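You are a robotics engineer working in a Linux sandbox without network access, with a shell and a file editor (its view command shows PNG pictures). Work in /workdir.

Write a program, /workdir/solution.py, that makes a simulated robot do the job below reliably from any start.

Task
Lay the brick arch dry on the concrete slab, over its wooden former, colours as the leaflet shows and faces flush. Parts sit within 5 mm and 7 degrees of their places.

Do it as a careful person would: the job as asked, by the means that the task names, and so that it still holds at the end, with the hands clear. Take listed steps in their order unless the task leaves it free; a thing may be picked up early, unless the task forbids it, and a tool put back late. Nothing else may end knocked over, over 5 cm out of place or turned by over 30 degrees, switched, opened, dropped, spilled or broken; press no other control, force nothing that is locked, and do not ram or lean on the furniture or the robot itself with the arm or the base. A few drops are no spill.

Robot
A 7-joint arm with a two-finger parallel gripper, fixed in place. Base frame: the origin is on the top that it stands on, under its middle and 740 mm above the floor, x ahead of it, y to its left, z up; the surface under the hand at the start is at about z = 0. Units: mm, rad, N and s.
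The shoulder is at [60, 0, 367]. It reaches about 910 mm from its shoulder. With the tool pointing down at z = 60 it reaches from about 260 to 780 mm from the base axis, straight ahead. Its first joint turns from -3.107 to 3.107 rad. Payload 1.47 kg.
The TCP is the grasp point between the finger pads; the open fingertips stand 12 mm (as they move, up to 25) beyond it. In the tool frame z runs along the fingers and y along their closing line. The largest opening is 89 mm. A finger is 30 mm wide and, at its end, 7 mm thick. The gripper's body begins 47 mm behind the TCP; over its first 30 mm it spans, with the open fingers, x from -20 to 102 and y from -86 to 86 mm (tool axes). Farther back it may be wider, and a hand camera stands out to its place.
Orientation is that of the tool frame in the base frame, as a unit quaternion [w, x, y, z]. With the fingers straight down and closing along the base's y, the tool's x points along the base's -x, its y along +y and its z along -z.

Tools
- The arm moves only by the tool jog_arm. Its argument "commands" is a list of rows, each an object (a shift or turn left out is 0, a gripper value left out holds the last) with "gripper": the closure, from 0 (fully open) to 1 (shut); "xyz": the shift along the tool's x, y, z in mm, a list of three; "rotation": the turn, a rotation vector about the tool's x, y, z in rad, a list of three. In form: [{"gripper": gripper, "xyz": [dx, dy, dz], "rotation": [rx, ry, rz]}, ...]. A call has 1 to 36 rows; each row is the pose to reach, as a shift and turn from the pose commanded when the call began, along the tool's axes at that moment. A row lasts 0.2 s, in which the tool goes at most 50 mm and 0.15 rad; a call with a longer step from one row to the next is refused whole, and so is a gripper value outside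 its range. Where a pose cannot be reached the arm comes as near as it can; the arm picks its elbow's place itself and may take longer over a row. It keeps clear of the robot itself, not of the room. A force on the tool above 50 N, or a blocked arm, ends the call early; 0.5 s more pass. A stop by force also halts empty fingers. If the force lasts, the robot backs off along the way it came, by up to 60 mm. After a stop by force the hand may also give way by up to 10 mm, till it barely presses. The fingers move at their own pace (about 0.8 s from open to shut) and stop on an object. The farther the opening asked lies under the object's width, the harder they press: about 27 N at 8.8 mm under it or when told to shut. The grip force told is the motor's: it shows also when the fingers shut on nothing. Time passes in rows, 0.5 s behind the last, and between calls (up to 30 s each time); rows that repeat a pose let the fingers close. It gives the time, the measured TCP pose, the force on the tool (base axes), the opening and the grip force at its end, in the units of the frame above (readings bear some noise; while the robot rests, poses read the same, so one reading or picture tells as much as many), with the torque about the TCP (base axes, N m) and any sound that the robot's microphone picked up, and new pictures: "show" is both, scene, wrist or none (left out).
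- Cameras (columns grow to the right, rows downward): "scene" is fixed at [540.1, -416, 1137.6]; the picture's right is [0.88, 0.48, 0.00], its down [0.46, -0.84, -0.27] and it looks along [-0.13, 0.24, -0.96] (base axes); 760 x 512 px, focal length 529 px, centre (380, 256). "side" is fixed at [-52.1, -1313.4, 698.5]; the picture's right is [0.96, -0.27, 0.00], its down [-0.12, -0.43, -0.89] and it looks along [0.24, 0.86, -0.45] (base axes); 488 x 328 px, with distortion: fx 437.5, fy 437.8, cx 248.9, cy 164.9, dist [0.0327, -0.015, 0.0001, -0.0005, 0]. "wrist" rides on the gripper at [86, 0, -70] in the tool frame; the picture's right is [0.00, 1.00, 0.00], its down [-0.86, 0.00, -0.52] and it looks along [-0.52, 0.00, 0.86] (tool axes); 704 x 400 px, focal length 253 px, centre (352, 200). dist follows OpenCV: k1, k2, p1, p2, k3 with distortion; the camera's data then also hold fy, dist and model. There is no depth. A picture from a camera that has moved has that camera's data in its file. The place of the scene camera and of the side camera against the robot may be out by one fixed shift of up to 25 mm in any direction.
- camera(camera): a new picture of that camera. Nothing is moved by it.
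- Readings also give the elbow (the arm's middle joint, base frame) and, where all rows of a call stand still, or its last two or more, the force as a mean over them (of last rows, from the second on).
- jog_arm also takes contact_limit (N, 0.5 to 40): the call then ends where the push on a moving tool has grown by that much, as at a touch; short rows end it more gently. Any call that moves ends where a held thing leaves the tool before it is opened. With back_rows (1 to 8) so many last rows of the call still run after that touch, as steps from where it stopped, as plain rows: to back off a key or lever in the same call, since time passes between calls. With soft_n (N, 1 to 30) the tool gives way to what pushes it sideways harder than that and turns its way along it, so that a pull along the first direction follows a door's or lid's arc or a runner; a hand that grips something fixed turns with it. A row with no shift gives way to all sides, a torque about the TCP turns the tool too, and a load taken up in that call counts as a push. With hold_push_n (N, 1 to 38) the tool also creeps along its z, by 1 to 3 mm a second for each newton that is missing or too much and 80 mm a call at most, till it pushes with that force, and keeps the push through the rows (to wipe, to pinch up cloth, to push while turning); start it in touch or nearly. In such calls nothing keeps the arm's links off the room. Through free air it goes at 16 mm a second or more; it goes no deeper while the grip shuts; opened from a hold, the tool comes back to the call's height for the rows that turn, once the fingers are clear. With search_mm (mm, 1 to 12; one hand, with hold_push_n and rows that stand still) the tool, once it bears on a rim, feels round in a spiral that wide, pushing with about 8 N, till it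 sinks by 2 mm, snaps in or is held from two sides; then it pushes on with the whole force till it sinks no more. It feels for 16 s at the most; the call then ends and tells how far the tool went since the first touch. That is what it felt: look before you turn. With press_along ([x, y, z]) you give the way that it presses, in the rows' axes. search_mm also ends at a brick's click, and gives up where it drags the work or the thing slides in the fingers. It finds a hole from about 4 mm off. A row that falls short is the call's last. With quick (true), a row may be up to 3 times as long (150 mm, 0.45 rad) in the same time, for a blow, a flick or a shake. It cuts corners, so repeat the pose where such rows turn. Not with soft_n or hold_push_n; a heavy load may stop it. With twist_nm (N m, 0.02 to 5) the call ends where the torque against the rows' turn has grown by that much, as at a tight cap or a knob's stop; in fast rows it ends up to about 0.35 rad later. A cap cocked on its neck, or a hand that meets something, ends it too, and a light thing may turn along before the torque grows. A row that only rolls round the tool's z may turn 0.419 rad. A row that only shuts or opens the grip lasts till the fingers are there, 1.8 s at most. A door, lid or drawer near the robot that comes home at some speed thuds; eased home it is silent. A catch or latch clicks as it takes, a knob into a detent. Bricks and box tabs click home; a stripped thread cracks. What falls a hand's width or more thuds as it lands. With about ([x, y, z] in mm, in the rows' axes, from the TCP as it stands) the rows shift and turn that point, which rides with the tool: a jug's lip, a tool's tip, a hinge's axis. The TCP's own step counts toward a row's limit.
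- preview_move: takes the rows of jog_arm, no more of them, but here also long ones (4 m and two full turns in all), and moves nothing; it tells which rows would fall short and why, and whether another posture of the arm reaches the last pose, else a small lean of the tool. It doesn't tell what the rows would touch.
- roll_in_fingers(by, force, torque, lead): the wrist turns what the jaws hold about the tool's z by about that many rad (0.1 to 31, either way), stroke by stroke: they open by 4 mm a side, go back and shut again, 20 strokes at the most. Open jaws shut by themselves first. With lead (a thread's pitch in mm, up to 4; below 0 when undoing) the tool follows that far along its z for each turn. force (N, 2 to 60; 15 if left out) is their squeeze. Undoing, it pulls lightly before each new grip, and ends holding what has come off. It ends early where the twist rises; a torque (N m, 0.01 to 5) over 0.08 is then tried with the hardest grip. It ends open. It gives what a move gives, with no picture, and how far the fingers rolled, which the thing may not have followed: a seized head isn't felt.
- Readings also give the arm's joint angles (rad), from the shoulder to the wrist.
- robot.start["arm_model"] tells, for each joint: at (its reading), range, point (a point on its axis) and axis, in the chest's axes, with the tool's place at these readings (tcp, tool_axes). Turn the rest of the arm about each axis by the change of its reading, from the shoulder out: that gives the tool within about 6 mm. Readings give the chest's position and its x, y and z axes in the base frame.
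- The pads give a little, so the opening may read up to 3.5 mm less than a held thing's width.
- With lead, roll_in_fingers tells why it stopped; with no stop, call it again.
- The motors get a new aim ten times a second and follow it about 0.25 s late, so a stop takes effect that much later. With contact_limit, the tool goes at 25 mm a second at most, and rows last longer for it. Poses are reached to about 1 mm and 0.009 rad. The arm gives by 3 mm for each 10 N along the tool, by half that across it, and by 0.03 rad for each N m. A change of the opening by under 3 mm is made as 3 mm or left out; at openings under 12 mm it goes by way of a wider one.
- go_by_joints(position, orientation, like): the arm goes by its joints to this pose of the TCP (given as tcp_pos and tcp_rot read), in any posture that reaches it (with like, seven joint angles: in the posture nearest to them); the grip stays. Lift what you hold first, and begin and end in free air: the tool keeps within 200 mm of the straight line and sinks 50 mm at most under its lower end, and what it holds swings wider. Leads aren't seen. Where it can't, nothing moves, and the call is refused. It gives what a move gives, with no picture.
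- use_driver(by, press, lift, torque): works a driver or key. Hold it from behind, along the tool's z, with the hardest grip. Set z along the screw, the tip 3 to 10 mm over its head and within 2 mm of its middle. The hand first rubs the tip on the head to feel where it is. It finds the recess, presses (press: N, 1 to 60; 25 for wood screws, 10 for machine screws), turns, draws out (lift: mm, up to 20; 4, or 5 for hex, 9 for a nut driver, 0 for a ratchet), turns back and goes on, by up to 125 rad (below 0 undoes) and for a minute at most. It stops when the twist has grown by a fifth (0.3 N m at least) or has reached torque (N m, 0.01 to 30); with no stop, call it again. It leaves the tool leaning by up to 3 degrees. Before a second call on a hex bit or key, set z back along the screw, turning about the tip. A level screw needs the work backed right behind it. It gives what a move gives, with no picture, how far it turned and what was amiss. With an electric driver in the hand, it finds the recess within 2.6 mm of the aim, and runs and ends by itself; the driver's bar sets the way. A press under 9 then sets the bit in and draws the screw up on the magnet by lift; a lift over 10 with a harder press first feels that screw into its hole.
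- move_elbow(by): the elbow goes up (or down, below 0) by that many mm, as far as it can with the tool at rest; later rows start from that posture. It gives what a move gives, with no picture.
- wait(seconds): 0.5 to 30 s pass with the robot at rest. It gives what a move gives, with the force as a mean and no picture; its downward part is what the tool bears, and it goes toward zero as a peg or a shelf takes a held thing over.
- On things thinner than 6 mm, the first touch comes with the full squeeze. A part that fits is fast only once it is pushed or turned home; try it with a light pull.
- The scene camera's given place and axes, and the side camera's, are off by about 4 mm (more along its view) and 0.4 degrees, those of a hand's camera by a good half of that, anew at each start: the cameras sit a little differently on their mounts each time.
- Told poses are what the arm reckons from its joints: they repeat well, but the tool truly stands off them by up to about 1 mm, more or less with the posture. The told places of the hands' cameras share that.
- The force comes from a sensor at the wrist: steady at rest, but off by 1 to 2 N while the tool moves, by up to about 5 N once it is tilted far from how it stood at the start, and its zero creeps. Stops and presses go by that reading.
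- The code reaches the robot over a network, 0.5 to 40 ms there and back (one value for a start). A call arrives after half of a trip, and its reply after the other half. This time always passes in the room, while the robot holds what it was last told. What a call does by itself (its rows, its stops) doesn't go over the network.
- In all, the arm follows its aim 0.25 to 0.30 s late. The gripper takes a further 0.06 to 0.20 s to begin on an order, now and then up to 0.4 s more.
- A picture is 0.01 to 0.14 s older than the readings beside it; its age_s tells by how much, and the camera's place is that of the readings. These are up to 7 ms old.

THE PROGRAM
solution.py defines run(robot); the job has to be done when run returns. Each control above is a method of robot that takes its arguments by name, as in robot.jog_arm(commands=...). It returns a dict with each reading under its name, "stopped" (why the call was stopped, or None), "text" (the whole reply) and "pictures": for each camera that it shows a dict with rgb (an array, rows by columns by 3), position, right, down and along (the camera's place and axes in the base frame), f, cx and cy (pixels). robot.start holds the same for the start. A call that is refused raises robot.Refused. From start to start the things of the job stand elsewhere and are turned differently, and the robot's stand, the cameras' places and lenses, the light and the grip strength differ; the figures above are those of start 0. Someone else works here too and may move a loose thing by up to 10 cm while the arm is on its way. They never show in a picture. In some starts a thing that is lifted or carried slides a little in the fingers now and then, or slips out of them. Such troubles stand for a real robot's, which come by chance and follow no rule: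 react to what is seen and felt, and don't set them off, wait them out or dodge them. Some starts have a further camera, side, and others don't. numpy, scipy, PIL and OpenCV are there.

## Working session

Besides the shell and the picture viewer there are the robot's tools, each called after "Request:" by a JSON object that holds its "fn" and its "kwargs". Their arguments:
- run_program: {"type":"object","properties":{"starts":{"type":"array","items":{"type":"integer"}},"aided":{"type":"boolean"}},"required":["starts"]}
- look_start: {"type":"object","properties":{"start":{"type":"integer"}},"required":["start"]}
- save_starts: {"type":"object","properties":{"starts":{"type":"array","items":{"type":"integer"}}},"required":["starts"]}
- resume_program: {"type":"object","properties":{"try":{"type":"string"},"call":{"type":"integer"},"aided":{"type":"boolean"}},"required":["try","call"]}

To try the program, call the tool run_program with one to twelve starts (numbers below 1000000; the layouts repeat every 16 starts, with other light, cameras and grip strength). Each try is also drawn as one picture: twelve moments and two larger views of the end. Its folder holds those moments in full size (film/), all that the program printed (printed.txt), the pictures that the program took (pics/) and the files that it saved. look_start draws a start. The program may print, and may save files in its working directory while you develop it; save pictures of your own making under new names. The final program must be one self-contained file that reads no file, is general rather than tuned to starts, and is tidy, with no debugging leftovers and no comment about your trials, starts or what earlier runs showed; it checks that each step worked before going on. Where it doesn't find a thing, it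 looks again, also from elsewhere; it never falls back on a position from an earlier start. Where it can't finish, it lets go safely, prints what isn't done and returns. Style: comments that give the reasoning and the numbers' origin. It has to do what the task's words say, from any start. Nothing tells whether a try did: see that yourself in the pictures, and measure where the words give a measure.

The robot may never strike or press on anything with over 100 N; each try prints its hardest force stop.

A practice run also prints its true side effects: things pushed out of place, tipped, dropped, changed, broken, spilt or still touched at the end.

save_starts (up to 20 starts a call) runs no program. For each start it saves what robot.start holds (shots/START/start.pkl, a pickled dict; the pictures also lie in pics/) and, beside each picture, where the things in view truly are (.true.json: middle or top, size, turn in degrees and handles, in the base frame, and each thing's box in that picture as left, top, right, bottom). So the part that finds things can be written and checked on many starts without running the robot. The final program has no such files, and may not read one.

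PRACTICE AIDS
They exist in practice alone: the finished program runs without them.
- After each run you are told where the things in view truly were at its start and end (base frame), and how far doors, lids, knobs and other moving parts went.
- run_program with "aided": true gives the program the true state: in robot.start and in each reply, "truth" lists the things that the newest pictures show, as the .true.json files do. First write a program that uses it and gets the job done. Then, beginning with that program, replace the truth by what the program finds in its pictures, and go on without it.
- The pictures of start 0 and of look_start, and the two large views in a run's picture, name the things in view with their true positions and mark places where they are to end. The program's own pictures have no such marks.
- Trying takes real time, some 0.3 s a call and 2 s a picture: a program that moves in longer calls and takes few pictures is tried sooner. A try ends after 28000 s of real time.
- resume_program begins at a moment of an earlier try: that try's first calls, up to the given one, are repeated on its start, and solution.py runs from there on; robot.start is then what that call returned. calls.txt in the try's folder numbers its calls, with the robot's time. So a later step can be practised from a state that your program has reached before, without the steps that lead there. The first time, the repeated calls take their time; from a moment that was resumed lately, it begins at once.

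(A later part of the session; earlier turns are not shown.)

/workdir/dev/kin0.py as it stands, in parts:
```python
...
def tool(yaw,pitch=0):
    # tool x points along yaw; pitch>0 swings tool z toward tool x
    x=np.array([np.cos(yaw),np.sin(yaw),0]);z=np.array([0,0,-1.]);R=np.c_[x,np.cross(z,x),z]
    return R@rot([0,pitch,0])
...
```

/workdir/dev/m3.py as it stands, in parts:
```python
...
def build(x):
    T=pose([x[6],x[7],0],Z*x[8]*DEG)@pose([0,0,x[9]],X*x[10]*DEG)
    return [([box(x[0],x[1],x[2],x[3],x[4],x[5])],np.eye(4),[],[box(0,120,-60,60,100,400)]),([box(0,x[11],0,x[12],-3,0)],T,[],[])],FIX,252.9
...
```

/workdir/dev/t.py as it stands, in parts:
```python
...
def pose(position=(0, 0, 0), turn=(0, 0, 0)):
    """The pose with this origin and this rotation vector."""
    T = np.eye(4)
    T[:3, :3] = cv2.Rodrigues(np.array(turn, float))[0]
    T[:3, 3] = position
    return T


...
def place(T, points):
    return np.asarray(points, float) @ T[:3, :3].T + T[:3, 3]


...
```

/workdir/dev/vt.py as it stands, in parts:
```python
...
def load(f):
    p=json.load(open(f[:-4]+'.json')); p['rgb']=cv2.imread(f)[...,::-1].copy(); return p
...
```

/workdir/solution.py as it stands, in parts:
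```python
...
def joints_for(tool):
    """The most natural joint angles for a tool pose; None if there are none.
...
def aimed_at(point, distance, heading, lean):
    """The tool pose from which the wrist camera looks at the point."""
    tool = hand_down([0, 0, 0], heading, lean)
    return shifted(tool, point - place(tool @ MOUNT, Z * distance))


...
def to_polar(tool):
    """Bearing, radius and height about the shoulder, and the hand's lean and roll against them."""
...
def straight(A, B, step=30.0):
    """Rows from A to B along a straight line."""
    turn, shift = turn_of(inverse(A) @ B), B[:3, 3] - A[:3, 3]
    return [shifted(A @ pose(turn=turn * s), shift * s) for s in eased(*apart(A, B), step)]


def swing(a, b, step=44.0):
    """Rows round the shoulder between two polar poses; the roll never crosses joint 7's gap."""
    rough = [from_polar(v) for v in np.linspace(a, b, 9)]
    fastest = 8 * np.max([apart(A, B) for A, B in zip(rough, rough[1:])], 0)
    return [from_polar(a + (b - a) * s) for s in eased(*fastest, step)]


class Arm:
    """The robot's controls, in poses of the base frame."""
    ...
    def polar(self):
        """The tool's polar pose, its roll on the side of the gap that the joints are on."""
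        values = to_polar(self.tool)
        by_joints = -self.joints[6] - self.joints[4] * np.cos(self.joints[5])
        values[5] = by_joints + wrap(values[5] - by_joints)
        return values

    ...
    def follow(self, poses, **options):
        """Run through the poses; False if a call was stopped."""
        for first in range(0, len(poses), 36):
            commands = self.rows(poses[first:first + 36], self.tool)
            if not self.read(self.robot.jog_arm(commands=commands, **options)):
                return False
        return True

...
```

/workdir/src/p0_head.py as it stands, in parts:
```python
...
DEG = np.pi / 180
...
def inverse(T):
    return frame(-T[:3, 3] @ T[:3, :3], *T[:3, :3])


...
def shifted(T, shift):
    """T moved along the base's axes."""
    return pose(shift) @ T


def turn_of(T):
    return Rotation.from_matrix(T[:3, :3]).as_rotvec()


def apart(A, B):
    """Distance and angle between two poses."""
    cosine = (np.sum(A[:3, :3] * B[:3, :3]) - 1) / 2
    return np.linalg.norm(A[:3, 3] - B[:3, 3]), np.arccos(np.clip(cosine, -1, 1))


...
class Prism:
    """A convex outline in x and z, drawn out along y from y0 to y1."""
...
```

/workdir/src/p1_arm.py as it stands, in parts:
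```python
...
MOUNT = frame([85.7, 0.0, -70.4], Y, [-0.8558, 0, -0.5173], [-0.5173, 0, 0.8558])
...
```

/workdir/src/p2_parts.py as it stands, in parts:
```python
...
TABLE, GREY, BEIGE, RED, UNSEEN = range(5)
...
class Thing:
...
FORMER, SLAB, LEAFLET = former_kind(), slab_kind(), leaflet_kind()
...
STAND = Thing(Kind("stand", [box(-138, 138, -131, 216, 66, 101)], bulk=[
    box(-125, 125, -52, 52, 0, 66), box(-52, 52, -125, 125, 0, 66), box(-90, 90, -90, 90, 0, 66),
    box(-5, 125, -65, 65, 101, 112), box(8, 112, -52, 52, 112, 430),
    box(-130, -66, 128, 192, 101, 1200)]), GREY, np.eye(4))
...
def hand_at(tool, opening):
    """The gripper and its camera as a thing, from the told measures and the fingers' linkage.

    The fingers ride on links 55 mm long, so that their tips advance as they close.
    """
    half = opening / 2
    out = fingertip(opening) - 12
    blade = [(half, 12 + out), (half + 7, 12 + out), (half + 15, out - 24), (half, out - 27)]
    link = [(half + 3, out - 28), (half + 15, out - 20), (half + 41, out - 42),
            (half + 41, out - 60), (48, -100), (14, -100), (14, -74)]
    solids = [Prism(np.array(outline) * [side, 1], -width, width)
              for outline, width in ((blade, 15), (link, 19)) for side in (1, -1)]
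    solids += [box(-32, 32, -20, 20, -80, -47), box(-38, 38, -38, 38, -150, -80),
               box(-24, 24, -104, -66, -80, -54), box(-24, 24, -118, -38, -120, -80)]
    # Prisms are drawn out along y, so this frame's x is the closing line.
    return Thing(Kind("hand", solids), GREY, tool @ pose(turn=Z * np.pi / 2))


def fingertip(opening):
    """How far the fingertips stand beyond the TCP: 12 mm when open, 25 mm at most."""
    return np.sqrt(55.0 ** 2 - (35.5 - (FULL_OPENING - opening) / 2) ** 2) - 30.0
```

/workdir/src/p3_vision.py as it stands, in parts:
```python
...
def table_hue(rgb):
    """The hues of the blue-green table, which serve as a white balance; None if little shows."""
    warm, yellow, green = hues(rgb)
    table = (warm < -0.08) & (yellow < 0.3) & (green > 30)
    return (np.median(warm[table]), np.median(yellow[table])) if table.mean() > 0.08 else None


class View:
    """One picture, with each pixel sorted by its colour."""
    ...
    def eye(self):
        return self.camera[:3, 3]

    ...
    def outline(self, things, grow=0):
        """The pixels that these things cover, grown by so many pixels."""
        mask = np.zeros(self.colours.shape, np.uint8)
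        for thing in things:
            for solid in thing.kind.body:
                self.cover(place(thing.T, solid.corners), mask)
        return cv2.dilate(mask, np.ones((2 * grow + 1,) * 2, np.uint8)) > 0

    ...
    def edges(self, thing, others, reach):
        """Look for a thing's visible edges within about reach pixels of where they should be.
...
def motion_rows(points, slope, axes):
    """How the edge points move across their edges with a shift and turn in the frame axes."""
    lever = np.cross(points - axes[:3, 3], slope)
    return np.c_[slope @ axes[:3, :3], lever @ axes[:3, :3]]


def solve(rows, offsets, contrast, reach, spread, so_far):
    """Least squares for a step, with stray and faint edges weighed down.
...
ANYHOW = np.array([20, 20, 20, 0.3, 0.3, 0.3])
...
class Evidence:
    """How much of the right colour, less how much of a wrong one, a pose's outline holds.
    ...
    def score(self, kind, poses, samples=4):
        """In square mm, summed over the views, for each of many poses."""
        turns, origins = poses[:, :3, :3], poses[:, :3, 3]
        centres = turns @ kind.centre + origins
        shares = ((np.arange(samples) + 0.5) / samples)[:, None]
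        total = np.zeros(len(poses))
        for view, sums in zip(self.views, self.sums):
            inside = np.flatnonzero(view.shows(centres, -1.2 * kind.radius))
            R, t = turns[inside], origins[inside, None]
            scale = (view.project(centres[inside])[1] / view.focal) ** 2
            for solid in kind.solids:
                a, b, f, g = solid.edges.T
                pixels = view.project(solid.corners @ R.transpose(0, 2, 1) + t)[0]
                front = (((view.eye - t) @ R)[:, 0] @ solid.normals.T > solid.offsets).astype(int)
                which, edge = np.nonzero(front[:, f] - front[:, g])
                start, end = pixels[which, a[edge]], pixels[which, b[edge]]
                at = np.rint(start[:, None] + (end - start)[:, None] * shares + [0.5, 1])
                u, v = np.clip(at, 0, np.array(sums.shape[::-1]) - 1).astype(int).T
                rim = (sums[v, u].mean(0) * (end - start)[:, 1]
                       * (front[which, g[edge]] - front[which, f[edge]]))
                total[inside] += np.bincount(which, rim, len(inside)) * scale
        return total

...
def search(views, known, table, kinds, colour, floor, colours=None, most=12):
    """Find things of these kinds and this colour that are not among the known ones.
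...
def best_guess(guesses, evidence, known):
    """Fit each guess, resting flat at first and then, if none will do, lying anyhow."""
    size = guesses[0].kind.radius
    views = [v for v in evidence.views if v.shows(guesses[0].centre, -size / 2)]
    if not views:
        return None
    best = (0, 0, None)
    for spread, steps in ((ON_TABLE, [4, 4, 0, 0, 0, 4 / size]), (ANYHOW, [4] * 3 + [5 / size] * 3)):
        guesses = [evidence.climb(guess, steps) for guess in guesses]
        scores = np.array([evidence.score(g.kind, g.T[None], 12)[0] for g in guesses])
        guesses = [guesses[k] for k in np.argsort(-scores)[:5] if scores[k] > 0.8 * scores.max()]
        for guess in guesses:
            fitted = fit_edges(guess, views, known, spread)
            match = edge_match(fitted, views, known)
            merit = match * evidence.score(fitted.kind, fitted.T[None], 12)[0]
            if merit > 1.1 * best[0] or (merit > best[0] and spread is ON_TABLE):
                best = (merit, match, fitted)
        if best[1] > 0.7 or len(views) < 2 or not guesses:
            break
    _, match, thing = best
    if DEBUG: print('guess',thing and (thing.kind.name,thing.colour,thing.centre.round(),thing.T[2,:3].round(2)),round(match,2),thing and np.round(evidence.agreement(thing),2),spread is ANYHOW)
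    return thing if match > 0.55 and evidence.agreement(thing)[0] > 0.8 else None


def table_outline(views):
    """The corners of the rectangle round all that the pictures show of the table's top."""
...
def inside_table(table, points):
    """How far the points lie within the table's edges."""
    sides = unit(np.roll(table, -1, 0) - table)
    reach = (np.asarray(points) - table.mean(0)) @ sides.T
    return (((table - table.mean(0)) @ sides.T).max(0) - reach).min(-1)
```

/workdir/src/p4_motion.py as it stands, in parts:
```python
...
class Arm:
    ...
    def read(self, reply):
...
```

```bash
cd /workdir && cat > dev/t2.py <<'EOF'
import sys; sys.argv=sys.argv[:1]
exec(open('/workdir/dev/vt.py').read().split("if __name__")[0])
p=load(sorted(glob.glob('/workdir/runs/005_start4/pics/*wrist.png'))[4])
v=View(p,(0,0))
ev=Evidence([v],[RED],[])
ev.weights=[np.ones_like(ev.weights[0])]; ev.sums=[np.pad(np.cumsum(w, 1), ((1, 1), (1, 0))) for w in ev.weights]
c=place(v.camera,[30,20,400])
rng=np.random.default_rng(0)
for k in (STRAIGHT,WEDGE):
  for i in range(5):
    T=pose(c,rng.normal(size=3)*2)
    print(ev.score(k,T[None],12), v.outline([Thing(k,RED,T)]).sum()*(400/v.focal)**2)
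EOF
python3 dev/t2.py; ls runs runs/005_start4 runs/005_start4/pics
```

```text
[-3850.92] 4047.630327270487
[-3070.5] 3214.5889805578345
[-4183.81] 4385.349792153995
[-4059.58] 4220.242498210947
[-4023.2] 4225.245749542554
[-4429.83] 4633.010733068568
[-4537.78] 4715.564380040091
[-4029.41] 4142.69210257103
[-4561.72] 4758.092016358755
[-4110.84] 4212.737621213535
runs:
002_start4
004_start0
005_start0
005_start2
005_start4
005_start8

runs/005_start4:
calls.txt
film
film.png
pics
printed.txt
solution.py

runs/005_start4/pics:
000_scene.json
000_scene.png
000_side.json
000_side.png
000_wrist.json
000_wrist.png
004_wrist.json
004_wrist.png
006_wrist.json
006_wrist.png
009_wrist.json
009_wrist.png
011_wrist.json
011_wrist.png
014_wrist.json
014_wrist.png
016_wrist.json
016_wrist.png
019_wrist.json
019_wrist.png
020_scene.json
020_scene.png
```

```bash
cd /workdir && sed -i 's/(front\[which, g\[edge\]\] - front\[which, f\[edge\]\]))/(front[which, f[edge]] - front[which, g[edge]]))/' src/p3_vision.py && cd dev && python3 vt.py '005_start*'
```

```text
/workdir/runs/005_start0 19 42.0 [('beige straight brick', [252.0, -405.0, 15.0], 'beige wedge brick', np.float64(5.5), 80, 1), ('beige wedge brick', [585.0, 115.0, 20.0], 'beige wedge brick', np.float64(5.6), 80, 0), ('beige wedge brick', [586.0, 306.0, 33.0], 'beige wedge brick', np.float64(5.1), 1, 0), ('grey keystone', [512.0, 153.0, 42.0], 'beige wedge brick', np.float64(83.6), 80, 74), ('red straight brick', [421.0, -181.0, 15.0], 'red straight brick', np.float64(6.5), 0, 0), ('red straight brick', [689.0, 100.0, 15.0], 'red straight brick', np.float64(5.1), 1, 1), ('red wedge brick', [644.0, 210.0, 20.0], 'red wedge brick', np.float64(5.5), 80, 0), ('wooden former', [22.0, -223.0, 87.0], 'beige wedge brick', np.float64(79.3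), 90, 82), ('extra', 'beige wedge brick', array([ -27., -231.,   25.])), ('extra', 'beige wedge brick', array([  -1., -164.,   20.])), ('extra', 'beige wedge brick', array([ -58., -171.,   25.]))]
/workdir/runs/005_start2 19 15.3 [('beige straight brick', [449.0, 325.0, 15.0], 'beige straight brick', np.float64(5.6), 3, 1), ('beige straight brick', [491.0, 18.0, 15.0], 'beige straight brick', np.float64(6.0), 1, 0), ('beige wedge brick', [272.0, 406.0, 20.0], 'beige wedge brick', np.float64(5.6), 81, 1), ('beige wedge brick', [402.0, -215.0, 33.0], 'red straight brick', np.float64(93.4), 21, -13), ('red straight brick', [410.0, -100.0, 15.0], 'red straight brick', np.float64(5.9), 1, 0), ('red straight brick', [487.0, 217.0, 15.0], 'red straight brick', np.float64(8.5), 5, -2), ('red straight brick', [490.0, 121.0, 15.0], 'red straight brick', np.float64(6.9), 1, 1), ('red wedge brick', [269.0, 534.0, 20.0], 'red straight brick', np.float64(6.3), 13, 1), ('red wedge brick', [320.0, -173.0, 20.0], 'red straight brick', np.float64(10.2), 21, 1), ('wooden former', [75.0, -212.0, 87.0], 'beige straight brick', np.float64(71.8), 88, 1), ('extra', 'beige straight brick', array([ 126., -229.,   39.])), ('extra', 'beige straight brick', array([  30., -175.,   25.]))]
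/workdir/runs/005_start4 18 12.8 [('beige wedge brick', [304.0, -231.0, 20.0], 'beige wedge brick', np.float64(13.8), 90, 18), ('red straight brick', [430.0, -204.0, 15.0], 'red straight brick', np.float64(5.2), 4, 0), ('red straight brick', [758.0, 70.0, 15.0], 'beige straight brick', np.float64(97.8), 0, -48), ('red wedge brick', [143.0, -305.0, 20.0], 'red wedge brick', np.float64(8.1), 73, -2), ('wooden former', [211.0, -198.0, 50.0], 'wooden former', np.float64(5.2), 73, 1)]
/workdir/runs/005_start8 18 8.6 [('beige straight brick', [420.0, 34.0, 15.0], 'beige wedge brick', np.float64(8.3), 92, 2), ('beige straight brick', [506.0, 685.0, 15.0], 'beige wedge brick', np.float64(6.1), 80, 0), ('beige wedge brick', [206.0, 33.0, 20.0], 'beige straight brick', np.float64(5.3), 10, 7), ('red wedge brick', [322.0, -122.0, 20.0], 'red straight brick', np.float64(133.0), 1, 27)]
```

```bash
cd /workdir/dev && python3 vt.py '005_start0' d | cut -c1-200 | head -60
```

```text
guess ('leaflet', 1, array([277., 290.,  50.]), array([ 0., -0.,  1.])) 0.24 [    0.92     0.48 76441.  ] True
guess ('leaflet', 1, array([292., -97.,  50.]), array([0., 0., 1.])) 0.24 [    0.6      0.47 34026.  ] True
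guess ('leaflet', 1, array([506., 418.,  50.]), array([0., 0., 1.])) 0.22 [     0.73      0.54 114176.  ] True
guess ('leaflet', 1, array([490., 141.,  64.]), array([-0.07,  0.02,  1.  ])) 0.29 [     0.61      0.6  120816.  ] True
guess ('slab', 1, array([364., -68.,  17.]), array([0., 0., 1.])) 0.87 [    1.       0.64 50367.  ] True
guess ('wooden former', 2, array([  -6., -165.,    6.]), array([-0.04, -0.93, -0.37])) 0.46 [   0.87    0.55 5185.  ] True
guess ('wooden former', 2, array([ -25., -277.,   76.]), array([-1.  ,  0.06,  0.04])) 0.37 [   0.64    0.43 4179.  ] True
guess ('wedge brick', 3, array([645., 211.,  26.]), array([-0.99, -0.01,  0.17])) 0.9 [    0.85     0.95 10095.  ] True
guess ('straight brick', 3, array([ 550., -138.,   15.]), array([-0., -0.,  1.])) 0.75 [   0.84    0.7  6378.  ] False
guess ('straight brick', 3, array([689., 100.,  20.]), array([ 0.02, -0.  ,  1.  ])) 0.9 [   0.83    0.66 7479.  ] True
guess ('straight brick', 3, array([ 144., -540.,   15.]), array([-0.,  0.,  1.])) 0.75 [   0.87    0.77 4230.  ] False
guess ('wedge brick', 3, array([ 169., -322.,   25.]), array([-0.99, -0.01,  0.16])) 0.93 [   0.85    0.52 2923.  ] True
guess ('wedge brick', 3, array([338.,  90.,  36.]), array([ 0., -0.,  1.])) 0.76 [   0.87    0.69 5753.  ] False
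guess ('straight brick', 3, array([ 421., -182.,   21.]), array([ 0.  , -0.01,  1.  ])) 0.89 [   0.86    0.46 4443.  ] True
guess ('wedge brick', 3, array([408., 171.,  36.]), array([-0., -0.,  1.])) 0.92 [   0.89    0.3  2864.  ] False
guess ('straight brick', 2, array([627., -44.,  15.]), array([0., 0., 1.])) 0.72 [   0.93    0.88 7517.  ] False
guess ('wedge brick', 2, array([586., 116.,  26.]), array([-0.98, -0.  ,  0.18])) 0.87 [   0.91    0.74 7830.  ] True
guess ('wedge brick', 2, array([585., 305.,  41.]), array([0.  , 0.01, 1.  ])) 0.77 [   0.84    0.9  9665.  ] True
guess ('wedge brick', 2, array([ 282., -284.,   21.]), array([-0.98, -0.  ,  0.17])) 0.73 [   0.96    0.62 5821.  ] False
guess ('wedge brick', 2, array([  59., -176.,    9.]), array([-0.97, -0.19,  0.15])) 0.52 [   0.8     0.54 1910.  ] True
guess ('wedge brick', 2, array([ -27., -231.,   25.]), array([-0., -1., -0.])) 0.55 [   0.9     0.74 2142.  ] True
guess ('wedge brick', 2, array([ -45., -369.,   36.]), array([-0.,  0.,  1.])) 0.9 [   1.      0.33 1153.  ] False
guess ('wedge brick', 2, array([  58., -184.,   23.]), array([-0.03, -0.99,  0.16])) 0.48 [   0.9     0.52 1703.  ] True
guess ('wedge brick', 2, array([ 250., -402.,   21.]), array([-0.98,  0.  ,  0.17])) 0.88 [   1.      0.19 1152.  ] False
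guess ('wedge brick', 2, array([ -17., -174.,   21.]), array([-0.98, -0.  ,  0.17])) 0.38 [  0.98   0.24 594.  ] False
guess ('wedge brick', 2, array([  -1., -164.,   20.]), array([-0.98,  0.09,  0.18])) 0.62 [  0.98   0.26 644.  ] True
guess None 0 None False
guess ('wedge brick', 2, array([ -58., -171.,   25.]), array([ 0., -1., -0.])) 0.63 [  0.91   0.17 311.  ] False
guess None 0 None False
guess ('keystone', 1, array([412., 470.,  25.]), array([ 0., -1., -0.])) 0.32 [    0.92     0.97 11520.  ] True
guess ('keystone', 1, array([392., 485.,  23.]), array([ 0.23, -0.97,  0.05])) 0.32 [    0.95     0.95 11653.  ] True
guess ('keystone', 1, array([458., 402.,  23.]), array([-0.98,  0.  ,  0.17])) 0.35 [    0.92     0.95 11063.  ] True
guess ('keystone', 1, array([491., 409.,  23.]), array([-0.98, -0.  ,  0.17])) 0.44 [    0.89     0.89 11091.  ] True
guess ('keystone', 1, array([403., 426.,  23.]), array([-0.98,  0.  ,  0.17])) 0.36 [    0.91     0.93 10437.  ] True
guess ('keystone', 1, array([450., 397.,  29.]), array([-1.  ,  0.03,  0.08])) 0.36 [    0.91     0.97 11415.  ] True
guess ('keystone', 1, array([440., 441.,  19.]), array([-0.99, -0.03,  0.16])) 0.38 [    0.87     1.   11217.  ] True
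guess ('keystone', 1, array([473., 393.,  29.]), array([-1.  ,  0.05,  0.05])) 0.45 [    0.9      0.93 11432.  ] True
guess ('keystone', 1, array([352., 446.,  23.]), array([-0.98, -0.  ,  0.17])) 0.28 [    0.97     0.82 10169.  ] True
guess ('keystone', 1, array([425., 489.,  17.]), array([ 0.32, -0.91, -0.27])) 0.27 [    0.9     1.  11947. ] True
guess ('keystone', 1, array([230., 208.,  25.]), array([-0., -1., -0.])) 0.4 [   0.91    0.82 6205.  ] True
guess ('keystone', 1, array([395., 485.,  22.]), array([-0.99,  0.02,  0.11])) 0.35 [    0.96     0.95 11818.  ] True
guess ('keystone', 1, array([394., 429.,  34.]), array([-0.93, -0.34,  0.15])) 0.35 [    0.92     0.9  11303.  ] True
guess ('keystone', 1, array([298., 233.,  26.]), array([ 0.05, -0.99,  0.14])) 0.46 [   0.95    0.63 6898.  ] True
guess ('keystone', 1, array([253., 236.,  11.]), array([-0.95,  0.04,  0.3 ])) 0.38 [   0.96    0.7  6114.  ] True
guess ('keystone', 1, array([334., 261.,  23.]), array([-0.98,  0.  ,  0.17])) 0.43 [   0.97    0.61 6926.  ] True
guess ('keystone', 1, array([217., 215.,  22.]), array([-0.36, -0.93,  0.12])) 0.39 [   0.93    0.85 6342.  ] True
guess ('keystone', 1, array([280., 215.,  26.]), array([-0.92,  0.06,  0.39])) 0.46 [   0.94    0.68 7134.  ] True
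guess ('keystone', 1, array([329., 423.,  25.]), array([-0.97, -0.19,  0.12])) 0.36 [   0.97    0.7  8835.  ] True
guess ('keystone', 1, array([239., 183.,  22.]), array([-0.42,  0.08, -0.9 ])) 0.5 [   0.88    0.8  6507.  ] True
guess ('keystone', 1, array([178., 265.,  25.]), array([ 0., -1.,  0.])) 0.49 [   0.98    0.77 4724.  ] True
guess ('keystone', 1, array([420., 375.,  30.]), array([ 0.3 , -0.95, -0.01])) 0.38 [   0.89    0.92 9800.  ] True
guess ('keystone', 1, array([212., 265.,  18.]), array([ 0.22, -0.5 , -0.84])) 0.42 [   0.98    0.7  4780.  ] True
guess ('keystone', 1, array([484., 402.,  36.]), array([ 0.39,  0.12, -0.91])) 0.39 [    0.9      0.93 11477.  ] True
guess ('keystone', 1, array([190., 272.,  14.]), array([ 0.37, -0.93, -0.09])) 0.37 [   0.99    0.7  4680.  ] True
guess ('keystone', 1, array([281., 377.,  16.]), array([-0.99, -0.1 , -0.04])) 0.33 [   0.98    0.48 5322.  ] True
guess ('keystone', 1, array([346., 274.,  19.]), array([-0.99,  0.02, -0.16])) 0.51 [   0.98    0.59 6630.  ] True
guess ('keystone', 1, array([211., 191.,  13.]), array([ 0.38, -0.91,  0.18])) 0.34 [   0.89    0.85 5881.  ] True
/workdir/runs/005_start0 19 42.1 [('beige straight brick', [252.0, -405.0, 15.0], 'beige wedge brick', np.float64(5.5), 80, 1), ('beige wedge brick', [585.0, 115.0, 20.0], 'beige wedge brick', np.floa
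```

View /workdir/v/a.png

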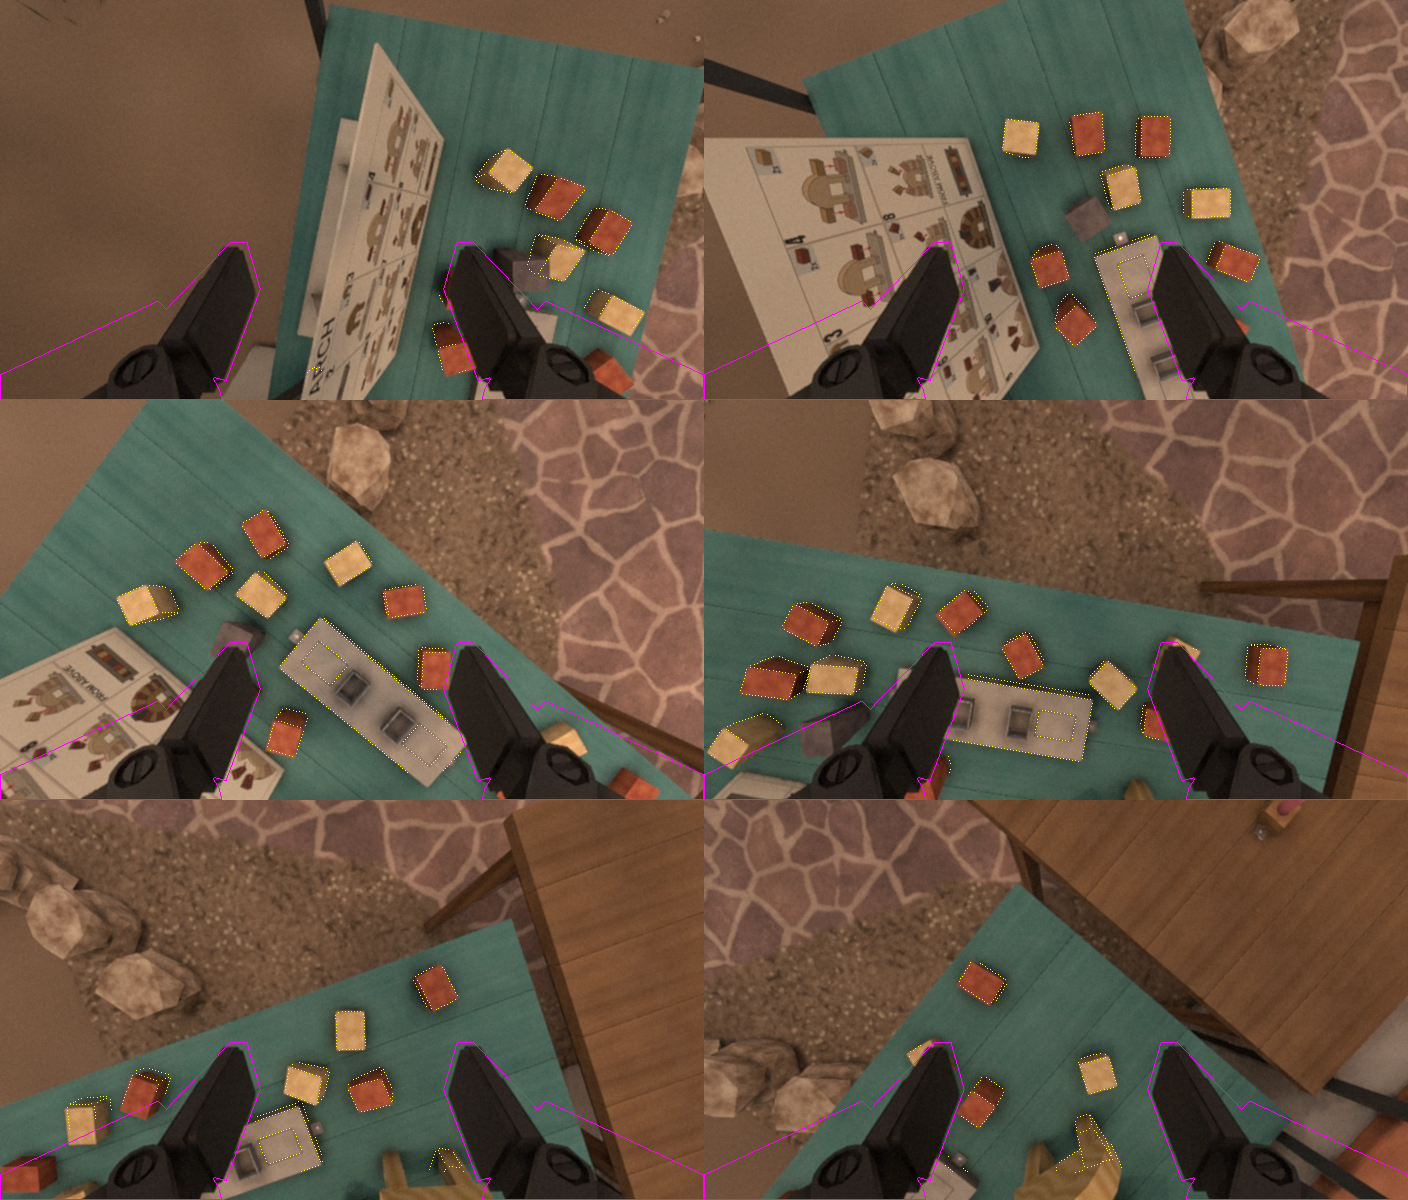

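```bash
cd /workdir && ls runs/004_start0/pics runs/002_start4/pics | head -60; cat runs/004_start0/calls.txt | cut -c1-150 | head -50
```

```text
runs/002_start4/pics:
000_scene.json
000_scene.png
000_side.json
000_side.png
000_wrist.json
000_wrist.png

runs/004_start0/pics:
000_scene.json
000_scene.png
000_side.json
000_side.png
000_wrist.json
000_wrist.png
002_wrist.json
002_wrist.png
005_scene.json
005_scene.png
006_side.json
006_side.png
007_wrist.json
007_wrist.png
009_wrist.json
009_wrist.png
011_wrist.json
011_wrist.png
014_wrist.json
014_wrist.png
016_wrist.json
016_wrist.png
019_wrist.json
019_wrist.png
021_wrist.json
021_wrist.png
024_wrist.json
024_wrist.png
027_wrist.json
027_wrist.png
031_wrist.json
031_wrist.png
034_wrist.json
034_wrist.png
037_wrist.json
037_wrist.png
039_wrist.json
039_wrist.png
042_wrist.json
042_wrist.png
043_wrist.json
043_wrist.png
045_wrist.json
045_wrist.png
046_wrist.json
046_wrist.png
047_wrist.json
047_wrist.png
048_wrist.json
048_wrist.png
049_wrist.json
1 3.5 s go_by_joints
2 3.6 s camera
3 6.0 s go_by_joints
4 6.1 s camera
5 6.1 s camera
6 6.1 s camera
7 8.2 s go_by_joints
8 8.2 s camera
9 10.6 s go_by_joints
10 10.6 s camera
11 17.0 s go_by_joints
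12 17.1 s camera
13 19.5 s go_by_joints
14 19.5 s camera
15 23.3 s go_by_joints
16 23.3 s camera
17 26.5 s go_by_joints
18 26.5 s camera
19 30.8 s go_by_joints
20 30.9 s camera
21 36.9 s go_by_joints
22 36.9 s camera
23 39.9 s go_by_joints
24 42.1 s go_by_joints
25 42.1 s camera
26 44.3 s go_by_joints
27 46.7 s go_by_joints
28 46.8 s camera
29 49.5 s go_by_joints
30 49.5 s camera
31 52.9 s go_by_joints
32 52.9 s camera
33 52.9 s preview_move
34 52.9 s preview_move
35 54.2 s jog_arm
36 55.2 s jog_arm
37 56.1 s jog_arm
38 57.5 s jog_arm
39 58.7 s jog_arm
40 59.8 s jog_arm
41 61.8 s jog_arm
```

```bash
cd /workdir && python3 - <<'EOF'
import cv2,numpy as np
ims=[cv2.imread(f'runs/004_start0/pics/{n}_wrist.png')[200:,:] for n in ('043','045','046','047','048','049')]
im=np.vstack([np.hstack(ims[i:i+2]) for i in (0,2,4)])
im=(255*(im/255.)**0.6).astype(np.uint8)
cv2.imwrite('v/a.png',im)
EOF
grep -n -i "width\|clos" runs/004_start0/printed.txt | head -20 | cut -c1-160
```

```text
1:dict_keys(['stopped', 'text', 't', 'tcp_pos', 'tcp_rot', 'force', 'torque', 'grip_width', 'grip_force', 'joint angles', 'elbow', 'chest position', 'chest axes
10:grip_width: 88.8
54:grip_width: 62.1
```

View /workdir/v/a.png

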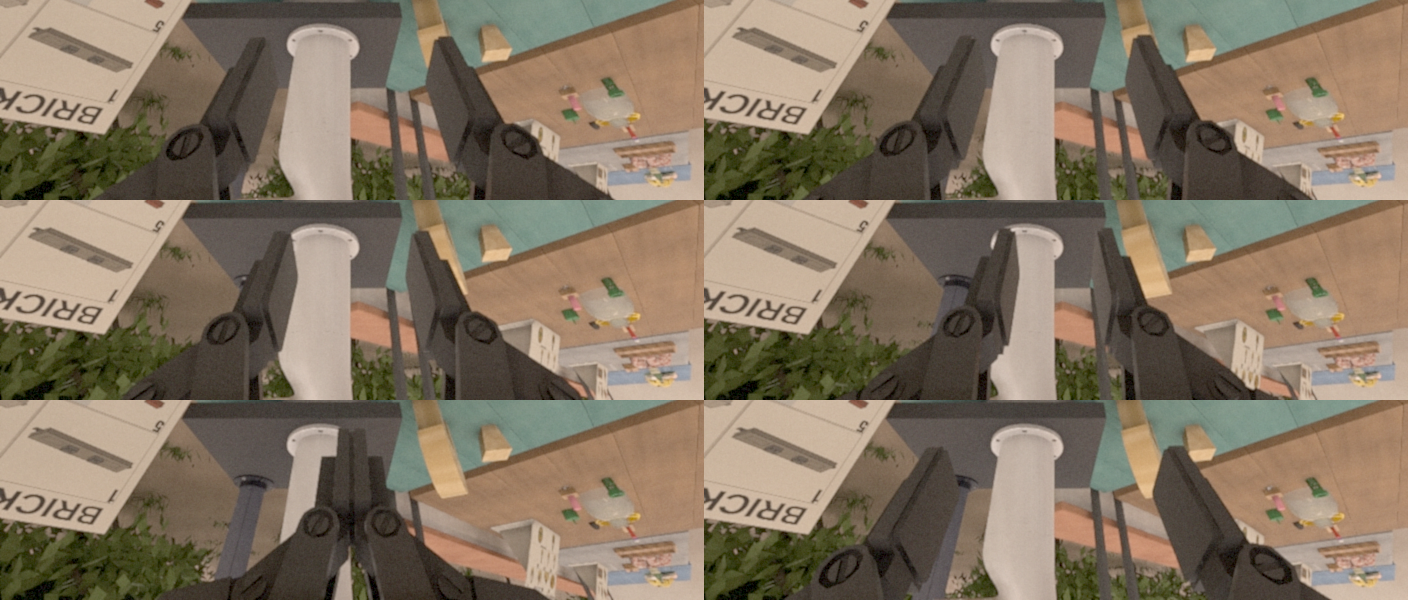

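```bash
cd /workdir && cat > dev/t3.py <<'EOF'
import sys; sys.argv=sys.argv[:1]
exec(open('/workdir/dev/vt.py').read().split("if __name__")[0])
def bp(u,v,x):
    d=MOUNT[:3,:3]@np.array([(u-351.5)/252.9,(v-199.5)/252.9,1]); t=(x-MOUNT[0,3])/d[0]; return (MOUNT[:3,3]+t*d)[1:].round(1)
for name,op,pts in (('52.8',52.8,[('tipin',290,232,15),('tipout',277,232,15),('step',250,261,12),('padbase_in',262,308,15),('hingeL',222,328,18),('hingeR',482,327,18),('hinge out',203,335,18),('outer',150,378,12),('outer',126,398,12),('inner',252,398,18),('inner',258,398,-15)]),
   ('88.8',88.8,[('tipin',946-704,448-200,15),('tipout',928-704,448-200,15),('hingeL',841-704,567-200,18),('hingeR',1271-704,567-200,18),('outer',815-704,570-200,14),('outer',765-704,599-200,12)]),
   ('0',0,[('tipout',338,430-200,15),('step',322,457-200,12),('hingeL',318,522-200,18),('hingeR',384,522-200,18),('hinge2',255,585-200,15),('outer',190,590-200,12)])):
    print(name,fingertip(op).round(1),[(n,*bp(u,v,x)) for n,u,v,x in pts])
EOF
python3 dev/t3.py | sed 's/np.float64//g'
```

```text
52.8 22.2 [('tipin', (-27.4), (18.6)), ('tipout', (-33.2), (18.6)), ('step', (-40.8), (3.8)), ('padbase_in', (-28.3), (-19.7)), ('hingeL', (-36.4), (-28.2)), ('hingeR', (36.8), (-27.9)), ('hinge out', (-40.7), (-30.3)), ('outer', (-52.4), (-38.1)), ('outer', (-55.3), (-42.5)), ('inner', (-22.4), (-44.8)), ('inner', (-31.3), (-32.3))]
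88.8 12.1 [('tipin', (-44.9), (8.1)), ('tipout', (-52.3), (8.1)), ('hingeL', (-53.0), (-38.4)), ('hingeR', (53.2), (-38.4)), ('outer', (-62.3), (-37.2)), ('outer', (-71.0), (-42.7))]
0 24.3 [('tipout', (-6.1), (20.0)), ('step', (-12.1), (6.0)), ('hingeL', (-9.6), (-26.4)), ('hingeR', (9.3), (-26.4)), ('hinge2', (-23.6), (-41.0)), ('outer', (-40.5), (-40.8))]
```

```bash
cd /workdir && python3 - <<'EOF'
import re
s=open('src/p2_parts.py').read()
old=s[s.index('    half = opening / 2\n    out = fingertip'):s.index('    solids = [Prism(np.array(outline) * [side, 1]')]
new='''    half, tip = opening / 2, fingertip(opening)
    blade = np.array([(0, 0), (7, 0), (15, -15), (16, -50), (0, -50)]) + (half, tip)
    link = [*np.array([(2, -41), (15, -41), (41, -59), (41, -72)]) + (half, tip),
            (48, -100), (14, -100), (14, -74)]
'''
s=s.replace(old,new); open('src/p2_parts.py','w').write(s)
s=open('src/p3_vision.py').read()
s=s.replace("spread is ANYHOW)\n    return thing","spread is ANYHOW)  #DEV\n    return thing").replace("if DEBUG: print('guess'","if DEBUG: log('guess'")
s+='''

def calibrate(views, things, others, correction):
    """Fit the camera's place on the hand together with things that rest on the table.

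    The mount is told to be off by some 2.5 mm and 0.004 rad, and the arm by up to 1 mm, which
    gives each view a little freedom of its own. Returns the correction; the things are moved.
    """
    spread = np.r_[[2.5] * 3, [0.004] * 3, np.tile([0.4] * 3 + [0.001] * 3, len(views)),
                   np.tile([20, 20, 0.7, 0.002, 0.002, 0.5], len(things))]
    so_far = np.r_[correction[:3, 3], turn_of(correction), np.zeros(len(spread) - 6)]
    axes = [pose(thing.centre) for thing in things]
    starts = [inverse(A) @ thing.T for A, thing in zip(axes, things)]
    for reach in (4, 3, 2, 1.5, 1, 1, None):
        mount, *shifts = [pose(v[:3], v[3:]) for v in so_far.reshape(-1, 6)]
        for view, own in zip(views, shifts):
            view.camera = view.told @ mount @ (own if reach else np.eye(4))
        for thing, A, start, shift in zip(things, axes, starts, shifts[len(views):]):
            thing.T = A @ shift @ start
        if reach is None:
            return mount
        found = []
        for (i, view), (k, thing) in itertools.product(enumerate(views), enumerate(things)):
            points, slope, offsets, contrast = view.edges(thing, [*things, *others], reach)
            rows = np.zeros((len(points), len(spread) // 6, 6))
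            rows[:, 0] = rows[:, 1 + i] = -motion_rows(points, slope, view.camera)
            rows[:, 1 + len(views) + k] = motion_rows(points, slope, axes[k])
            found.append((rows.reshape(len(points), len(spread)), offsets, contrast))
        so_far = so_far + solve(*map(np.concatenate, zip(*found)), reach, spread, so_far)
'''
open('src/p3_vision.py','w').write(s)
EOF
cat > build.sh <<'EOF'
#!/bin/bash
# build.sh [final] [extra files]: concatenates the parts into solution.py
cd /workdir
if [ "$1" = final ]; then cat src/p*.py | grep -v '#DEV' > solution.py
else cat src/p0_head.py dev/devhead.py $(ls src/p*.py | tail -n +2) "$@" > solution.py; fi
python3 -m py_compile solution.py && wc -l solution.py
EOF
chmod +x build.sh
cat > dev/devhead.py <<'EOF'

DEBUG = False
import time as _time
np.set_printoptions(precision=2, suppress=True, linewidth=200, legacy='1.25')
def log(*a):
    with open('log.txt', 'a') as f:
        print(*[round(x, 2) if isinstance(x, float) else x for x in a], file=f)
EOF
cat > dev/survey_run.py <<'EOF'

def run(robot):
    arm=Arm(robot)
    pics=[]
    def go(T):
        a=arm.polar(); b=to_polar(T)
        arm.follow(swing(a,b)+[T])
        pics.append(robot.camera(camera='wrist')['pictures']['wrist'])
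        log(arm.reply['t'],arm.reply['stopped'],apart(T,arm.tool),arm.joints,joints_for(T))
    T=shifted(arm.tool,Z*(380-arm.tool[2,3])); arm.follow(straight(arm.tool,T))
    def ring(b,r,lean): return aimed_at(np.array([60+r*np.cos(b),r*np.sin(b),0]),480,b,lean)
    bs=np.linspace(85,-115,8)*DEG
    for b in bs: go(ring(b,270,.15))
    bal=np.median([h for h in (table_hue(p['rgb']) for p in pics) if h],0)
    table=table_outline([View(p,bal,opening=88.9) for p in pics])
    for b in bs[::-1]:
        if inside_table(table,[60+480*np.cos(b),480*np.sin(b),0])>-30: go(ring(b,610,.5))
    views=[View(p,bal,opening=88.9) for p in pics]
    table=table_outline(views)
    slab=search(views,[STAND],table,[SLAB],GREY,lambda p:0*p[:,0],None,1)
    print(len(pics),[s.centre for s in slab])
    if slab:
        c=slab[0].centre; b=np.arctan2(c[1],c[0]-60)
        for h,lean in ((1.5,.1),(1.5,.8),(0,.5),(-1.5,.8),(-1.5,.1)):
            for d in range(300,600,10):
                T=aimed_at(c,d,b+h,lean)
                if T[2,3]>305: break
            if joints_for(T) is not None: go(T)
            else: log('unreachable',h,lean)
EOF
./build.sh dev/survey_run.py
```

```text
842 solution.py
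```

Request:
{"fn": "run_program", "kwargs": {"starts": [0,4,8,13]}}

```text
start 0: the program ran to its end; ended at 66 s after 41 calls; force stops 0; side effects: none; picture: runs/006_start0/film.png
truly, at the start (base frame, mm): wooden former middle [22.0, -223.0, 87.0], turned 28.0 degrees; red straight brick middle [421.0, -181.0, 15.0], turned 173.0 degrees; red straight brick middle [549.0, -134.0, 15.0], turned -86.0 degrees; beige straight brick middle [252.0, -405.0, 15.0], turned -64.0 degrees; beige straight brick middle [625.0, -41.0, 15.0], turned 117.0 degrees; red straight brick middle [145.0, -539.0, 15.0], turned 143.0 degrees; red straight brick middle [689.0, 100.0, 15.0], turned 25.0 degrees; beige wedge brick middle [286.0, -284.0, 20.0], turned 14.0 degrees; beige wedge brick middle [585.0, 115.0, 20.0], turned 42.0 degrees; red wedge brick middle [171.0, -319.0, 20.0], turned 50.0 degrees; red wedge brick middle [644.0, 210.0, 20.0], turned 34.0 degrees; beige wedge brick middle [-45.0, -370.0, 33.0], turned -78.0 degrees; beige wedge brick middle [586.0, 306.0, 33.0], turned 108.0 degrees; red wedge brick middle [339.0, 93.0, 33.0], turned 160.0 degrees; red wedge brick middle [408.0, 173.0, 33.0], turned -48.0 degrees; grey keystone middle [512.0, 153.0, 42.0], turned 148.0 degrees
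truly, at the end (base frame, mm): wooden former middle [22.0, -223.0, 87.0], turned 28.0 degrees; red straight brick middle [421.0, -181.0, 15.0], turned 173.0 degrees; red straight brick middle [549.0, -134.0, 15.0], turned -86.0 degrees; beige straight brick middle [252.0, -405.0, 15.0], turned -64.0 degrees; beige straight brick middle [625.0, -41.0, 15.0], turned 117.0 degrees; red straight brick middle [145.0, -539.0, 15.0], turned 143.0 degrees; red straight brick middle [689.0, 100.0, 15.0], turned 25.0 degrees; beige wedge brick middle [286.0, -284.0, 20.0], turned 14.0 degrees; beige wedge brick middle [585.0, 115.0, 20.0], turned 42.0 degrees; red wedge brick middle [171.0, -319.0, 20.0], turned 50.0 degrees; red wedge brick middle [644.0, 210.0, 20.0], turned 34.0 degrees; beige wedge brick middle [-45.0, -370.0, 33.0], turned -78.0 degrees; beige wedge brick middle [586.0, 306.0, 33.0], turned 108.0 degrees; red wedge brick middle [339.0, 93.0, 33.0], turned 160.0 degrees; red wedge brick middle [408.0, 173.0, 33.0], turned -48.0 degrees; grey keystone middle [512.0, 153.0, 42.0], turned 148.0 degrees
15 [array([364.78, -67.5 ,  15.43])]

start 4: the program ran to its end; ended at 61 s after 39 calls; force stops 0; side effects: none; picture: runs/006_start4/film.png
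truly, at the start (base frame, mm): wooden former middle [211.0, -198.0, 50.0], turned 43.0 degrees; red straight brick middle [575.0, -74.0, 15.0], turned 51.0 degrees; red straight brick middle [430.0, -204.0, 15.0], turned 103.0 degrees; beige straight brick middle [312.0, 64.0, 15.0], turned 45.0 degrees; beige straight brick middle [697.0, -11.0, 15.0], turned 131.0 degrees; red straight brick middle [196.0, -366.0, 15.0], turned -148.0 degrees; red straight brick middle [758.0, 70.0, 15.0], turned -2.0 degrees; beige wedge brick middle [304.0, -231.0, 20.0], turned 57.0 degrees; beige wedge brick middle [587.0, 222.0, 20.0], turned 50.0 degrees; red wedge brick middle [143.0, -305.0, 20.0], turned 48.0 degrees; red wedge brick middle [688.0, 334.0, 20.0], turned 60.0 degrees; beige wedge brick middle [260.0, -446.0, 33.0], turned 172.0 degrees; beige wedge brick middle [695.0, 150.0, 33.0], turned 12.0 degrees; red wedge brick middle [529.0, 306.0, 33.0], turned -148.0 degrees; red wedge brick middle [318.0, 177.0, 33.0], turned 176.0 degrees; grey keystone middle [696.0, 468.0, 42.0], turned -47.0 degrees
truly, at the end (base frame, mm): wooden former middle [211.0, -198.0, 50.0], turned 43.0 degrees; red straight brick middle [575.0, -74.0, 15.0], turned 51.0 degrees; red straight brick middle [430.0, -204.0, 15.0], turned 103.0 degrees; beige straight brick middle [312.0, 64.0, 15.0], turned 45.0 degrees; beige straight brick middle [697.0, -11.0, 15.0], turned 131.0 degrees; red straight brick middle [196.0, -366.0, 15.0], turned -148.0 degrees; red straight brick middle [758.0, 70.0, 15.0], turned -2.0 degrees; beige wedge brick middle [304.0, -231.0, 20.0], turned 57.0 degrees; beige wedge brick middle [587.0, 222.0, 20.0], turned 50.0 degrees; red wedge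 brick middle [143.0, -305.0, 20.0], turned 48.0 degrees; red wedge brick middle [688.0, 334.0, 20.0], turned 60.0 degrees; beige wedge brick middle [260.0, -446.0, 33.0], turned 172.0 degrees; beige wedge brick middle [695.0, 150.0, 33.0], turned 12.0 degrees; red wedge brick middle [529.0, 306.0, 33.0], turned -148.0 degrees; red wedge brick middle [318.0, 177.0, 33.0], turned 176.0 degrees; grey keystone middle [696.0, 468.0, 42.0], turned -47.0 degrees
14 [array([436.53,   6.9 ,   9.21])]

start 8: the program ran to its end; ended at 69 s after 44 calls; force stops 6, the hardest at 101 N; side effects: none; picture: runs/006_start8/film.png
truly, at the start (base frame, mm): wooden former middle [216.0, -206.0, 87.0], turned -92.0 degrees; red straight brick middle [471.0, 183.0, 15.0], turned 99.0 degrees; red straight brick middle [453.0, 332.0, 15.0], turned 78.0 degrees; beige straight brick middle [420.0, 34.0, 15.0], turned 173.0 degrees; beige straight brick middle [506.0, 685.0, 15.0], turned 96.0 degrees; red straight brick middle [452.0, -105.0, 15.0], turned 129.0 degrees; red straight brick middle [210.0, 472.0, 15.0], turned 21.0 degrees; beige wedge brick middle [206.0, 33.0, 20.0], turned 84.0 degrees; beige wedge brick middle [349.0, 489.0, 20.0], turned 54.0 degrees; red wedge brick middle [322.0, -122.0, 20.0], turned 102.0 degrees; red wedge brick middle [373.0, 608.0, 20.0], turned 92.0 degrees; beige wedge brick middle [392.0, 114.0, 33.0], turned 21.0 degrees; beige wedge brick middle [454.0, 502.0, 33.0], turned -123.0 degrees; red wedge brick middle [154.0, 265.0, 33.0], turned 78.0 degrees; red wedge brick middle [412.0, 726.0, 33.0], turned -172.0 degrees; grey keystone middle [213.0, 615.0, 42.0], turned 98.0 degrees
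truly, at the end (base frame, mm): wooden former middle [216.0, -206.0, 87.0], turned -92.0 degrees; red straight brick middle [471.0, 183.0, 15.0], turned 99.0 degrees; red straight brick middle [453.0, 332.0, 15.0], turned 78.0 degrees; beige straight brick middle [420.0, 34.0, 15.0], turned 173.0 degrees; beige straight brick middle [506.0, 685.0, 15.0], turned 96.0 degrees; red straight brick middle [452.0, -105.0, 15.0], turned 129.0 degrees; red straight brick middle [210.0, 472.0, 15.0], turned 21.0 degrees; beige wedge brick middle [206.0, 33.0, 20.0], turned 84.0 degrees; beige wedge brick middle [349.0, 489.0, 20.0], turned 54.0 degrees; red wedge brick middle [322.0, -122.0, 20.0], turned 102.0 degrees; red wedge brick middle [373.0, 608.0, 20.0], turned 92.0 degrees; beige wedge brick middle [392.0, 114.0, 33.0], turned 21.0 degrees; beige wedge brick middle [454.0, 502.0, 33.0], turned -123.0 degrees; red wedge brick middle [154.0, 265.0, 33.0], turned 78.0 degrees; red wedge brick middle [412.0, 726.0, 33.0], turned -172.0 degrees; grey keystone middle [213.0, 615.0, 42.0], turned 98.0 degrees
16 [array([306.2 , 210.63,   9.95])]

start 13: the program ran to its end; ended at 62 s after 39 calls; force stops 0; side effects: none; picture: runs/006_start13/film.png
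truly, at the start (base frame, mm): wooden former middle [390.0, -156.0, 87.0], turned -139.0 degrees; red straight brick middle [514.0, -157.0, 15.0], turned 127.0 degrees; red straight brick middle [412.0, 162.0, 15.0], turned 94.0 degrees; beige straight brick middle [448.0, -244.0, 15.0], turned 176.0 degrees; beige straight brick middle [613.0, -31.0, 15.0], turned 88.0 degrees; red straight brick middle [101.0, -417.0, 15.0], turned 127.0 degrees; red straight brick middle [762.0, 407.0, 15.0], turned -73.0 degrees; beige wedge brick middle [210.0, -113.0, 20.0], turned 69.0 degrees; beige wedge brick middle [641.0, 94.0, 20.0], turned 66.0 degrees; red wedge brick middle [146.0, -263.0, 20.0], turned 61.0 degrees; red wedge brick middle [705.0, 331.0, 20.0], turned 43.0 degrees; beige wedge brick middle [307.0, -340.0, 33.0], turned 79.0 degrees; beige wedge brick middle [504.0, 210.0, 33.0], turned 89.0 degrees; red wedge brick middle [533.0, 310.0, 33.0], turned 118.0 degrees; red wedge brick middle [670.0, 212.0, 33.0], turned -80.0 degrees; grey keystone middle [775.0, 198.0, 42.0], turned -136.0 degrees
truly, at the end (base frame, mm): wooden former middle [390.0, -156.0, 87.0], turned -139.0 degrees; red straight brick middle [514.0, -157.0, 15.0], turned 127.0 degrees; red straight brick middle [412.0, 162.0, 15.0], turned 94.0 degrees; beige straight brick middle [448.0, -244.0, 15.0], turned 176.0 degrees; beige straight brick middle [613.0, -31.0, 15.0], turned 88.0 degrees; red straight brick middle [101.0, -417.0, 15.0], turned 127.0 degrees; red straight brick middle [762.0, 407.0, 15.0], turned -73.0 degrees; beige wedge brick middle [210.0, -113.0, 20.0], turned 69.0 degrees; beige wedge brick middle [641.0, 94.0, 20.0], turned 66.0 degrees; red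 wedge brick middle [146.0, -263.0, 20.0], turned 61.0 degrees; red wedge brick middle [705.0, 331.0, 20.0], turned 43.0 degrees; beige wedge brick middle [307.0, -340.0, 33.0], turned 79.0 degrees; beige wedge brick middle [504.0, 210.0, 33.0], turned 89.0 degrees; red wedge brick middle [533.0, 310.0, 33.0], turned 118.0 degrees; red wedge brick middle [670.0, 212.0, 33.0], turned -80.0 degrees; grey keystone middle [775.0, 198.0, 42.0], turned -136.0 degrees
14 [array([436.42,   2.28,  11.42])]
```

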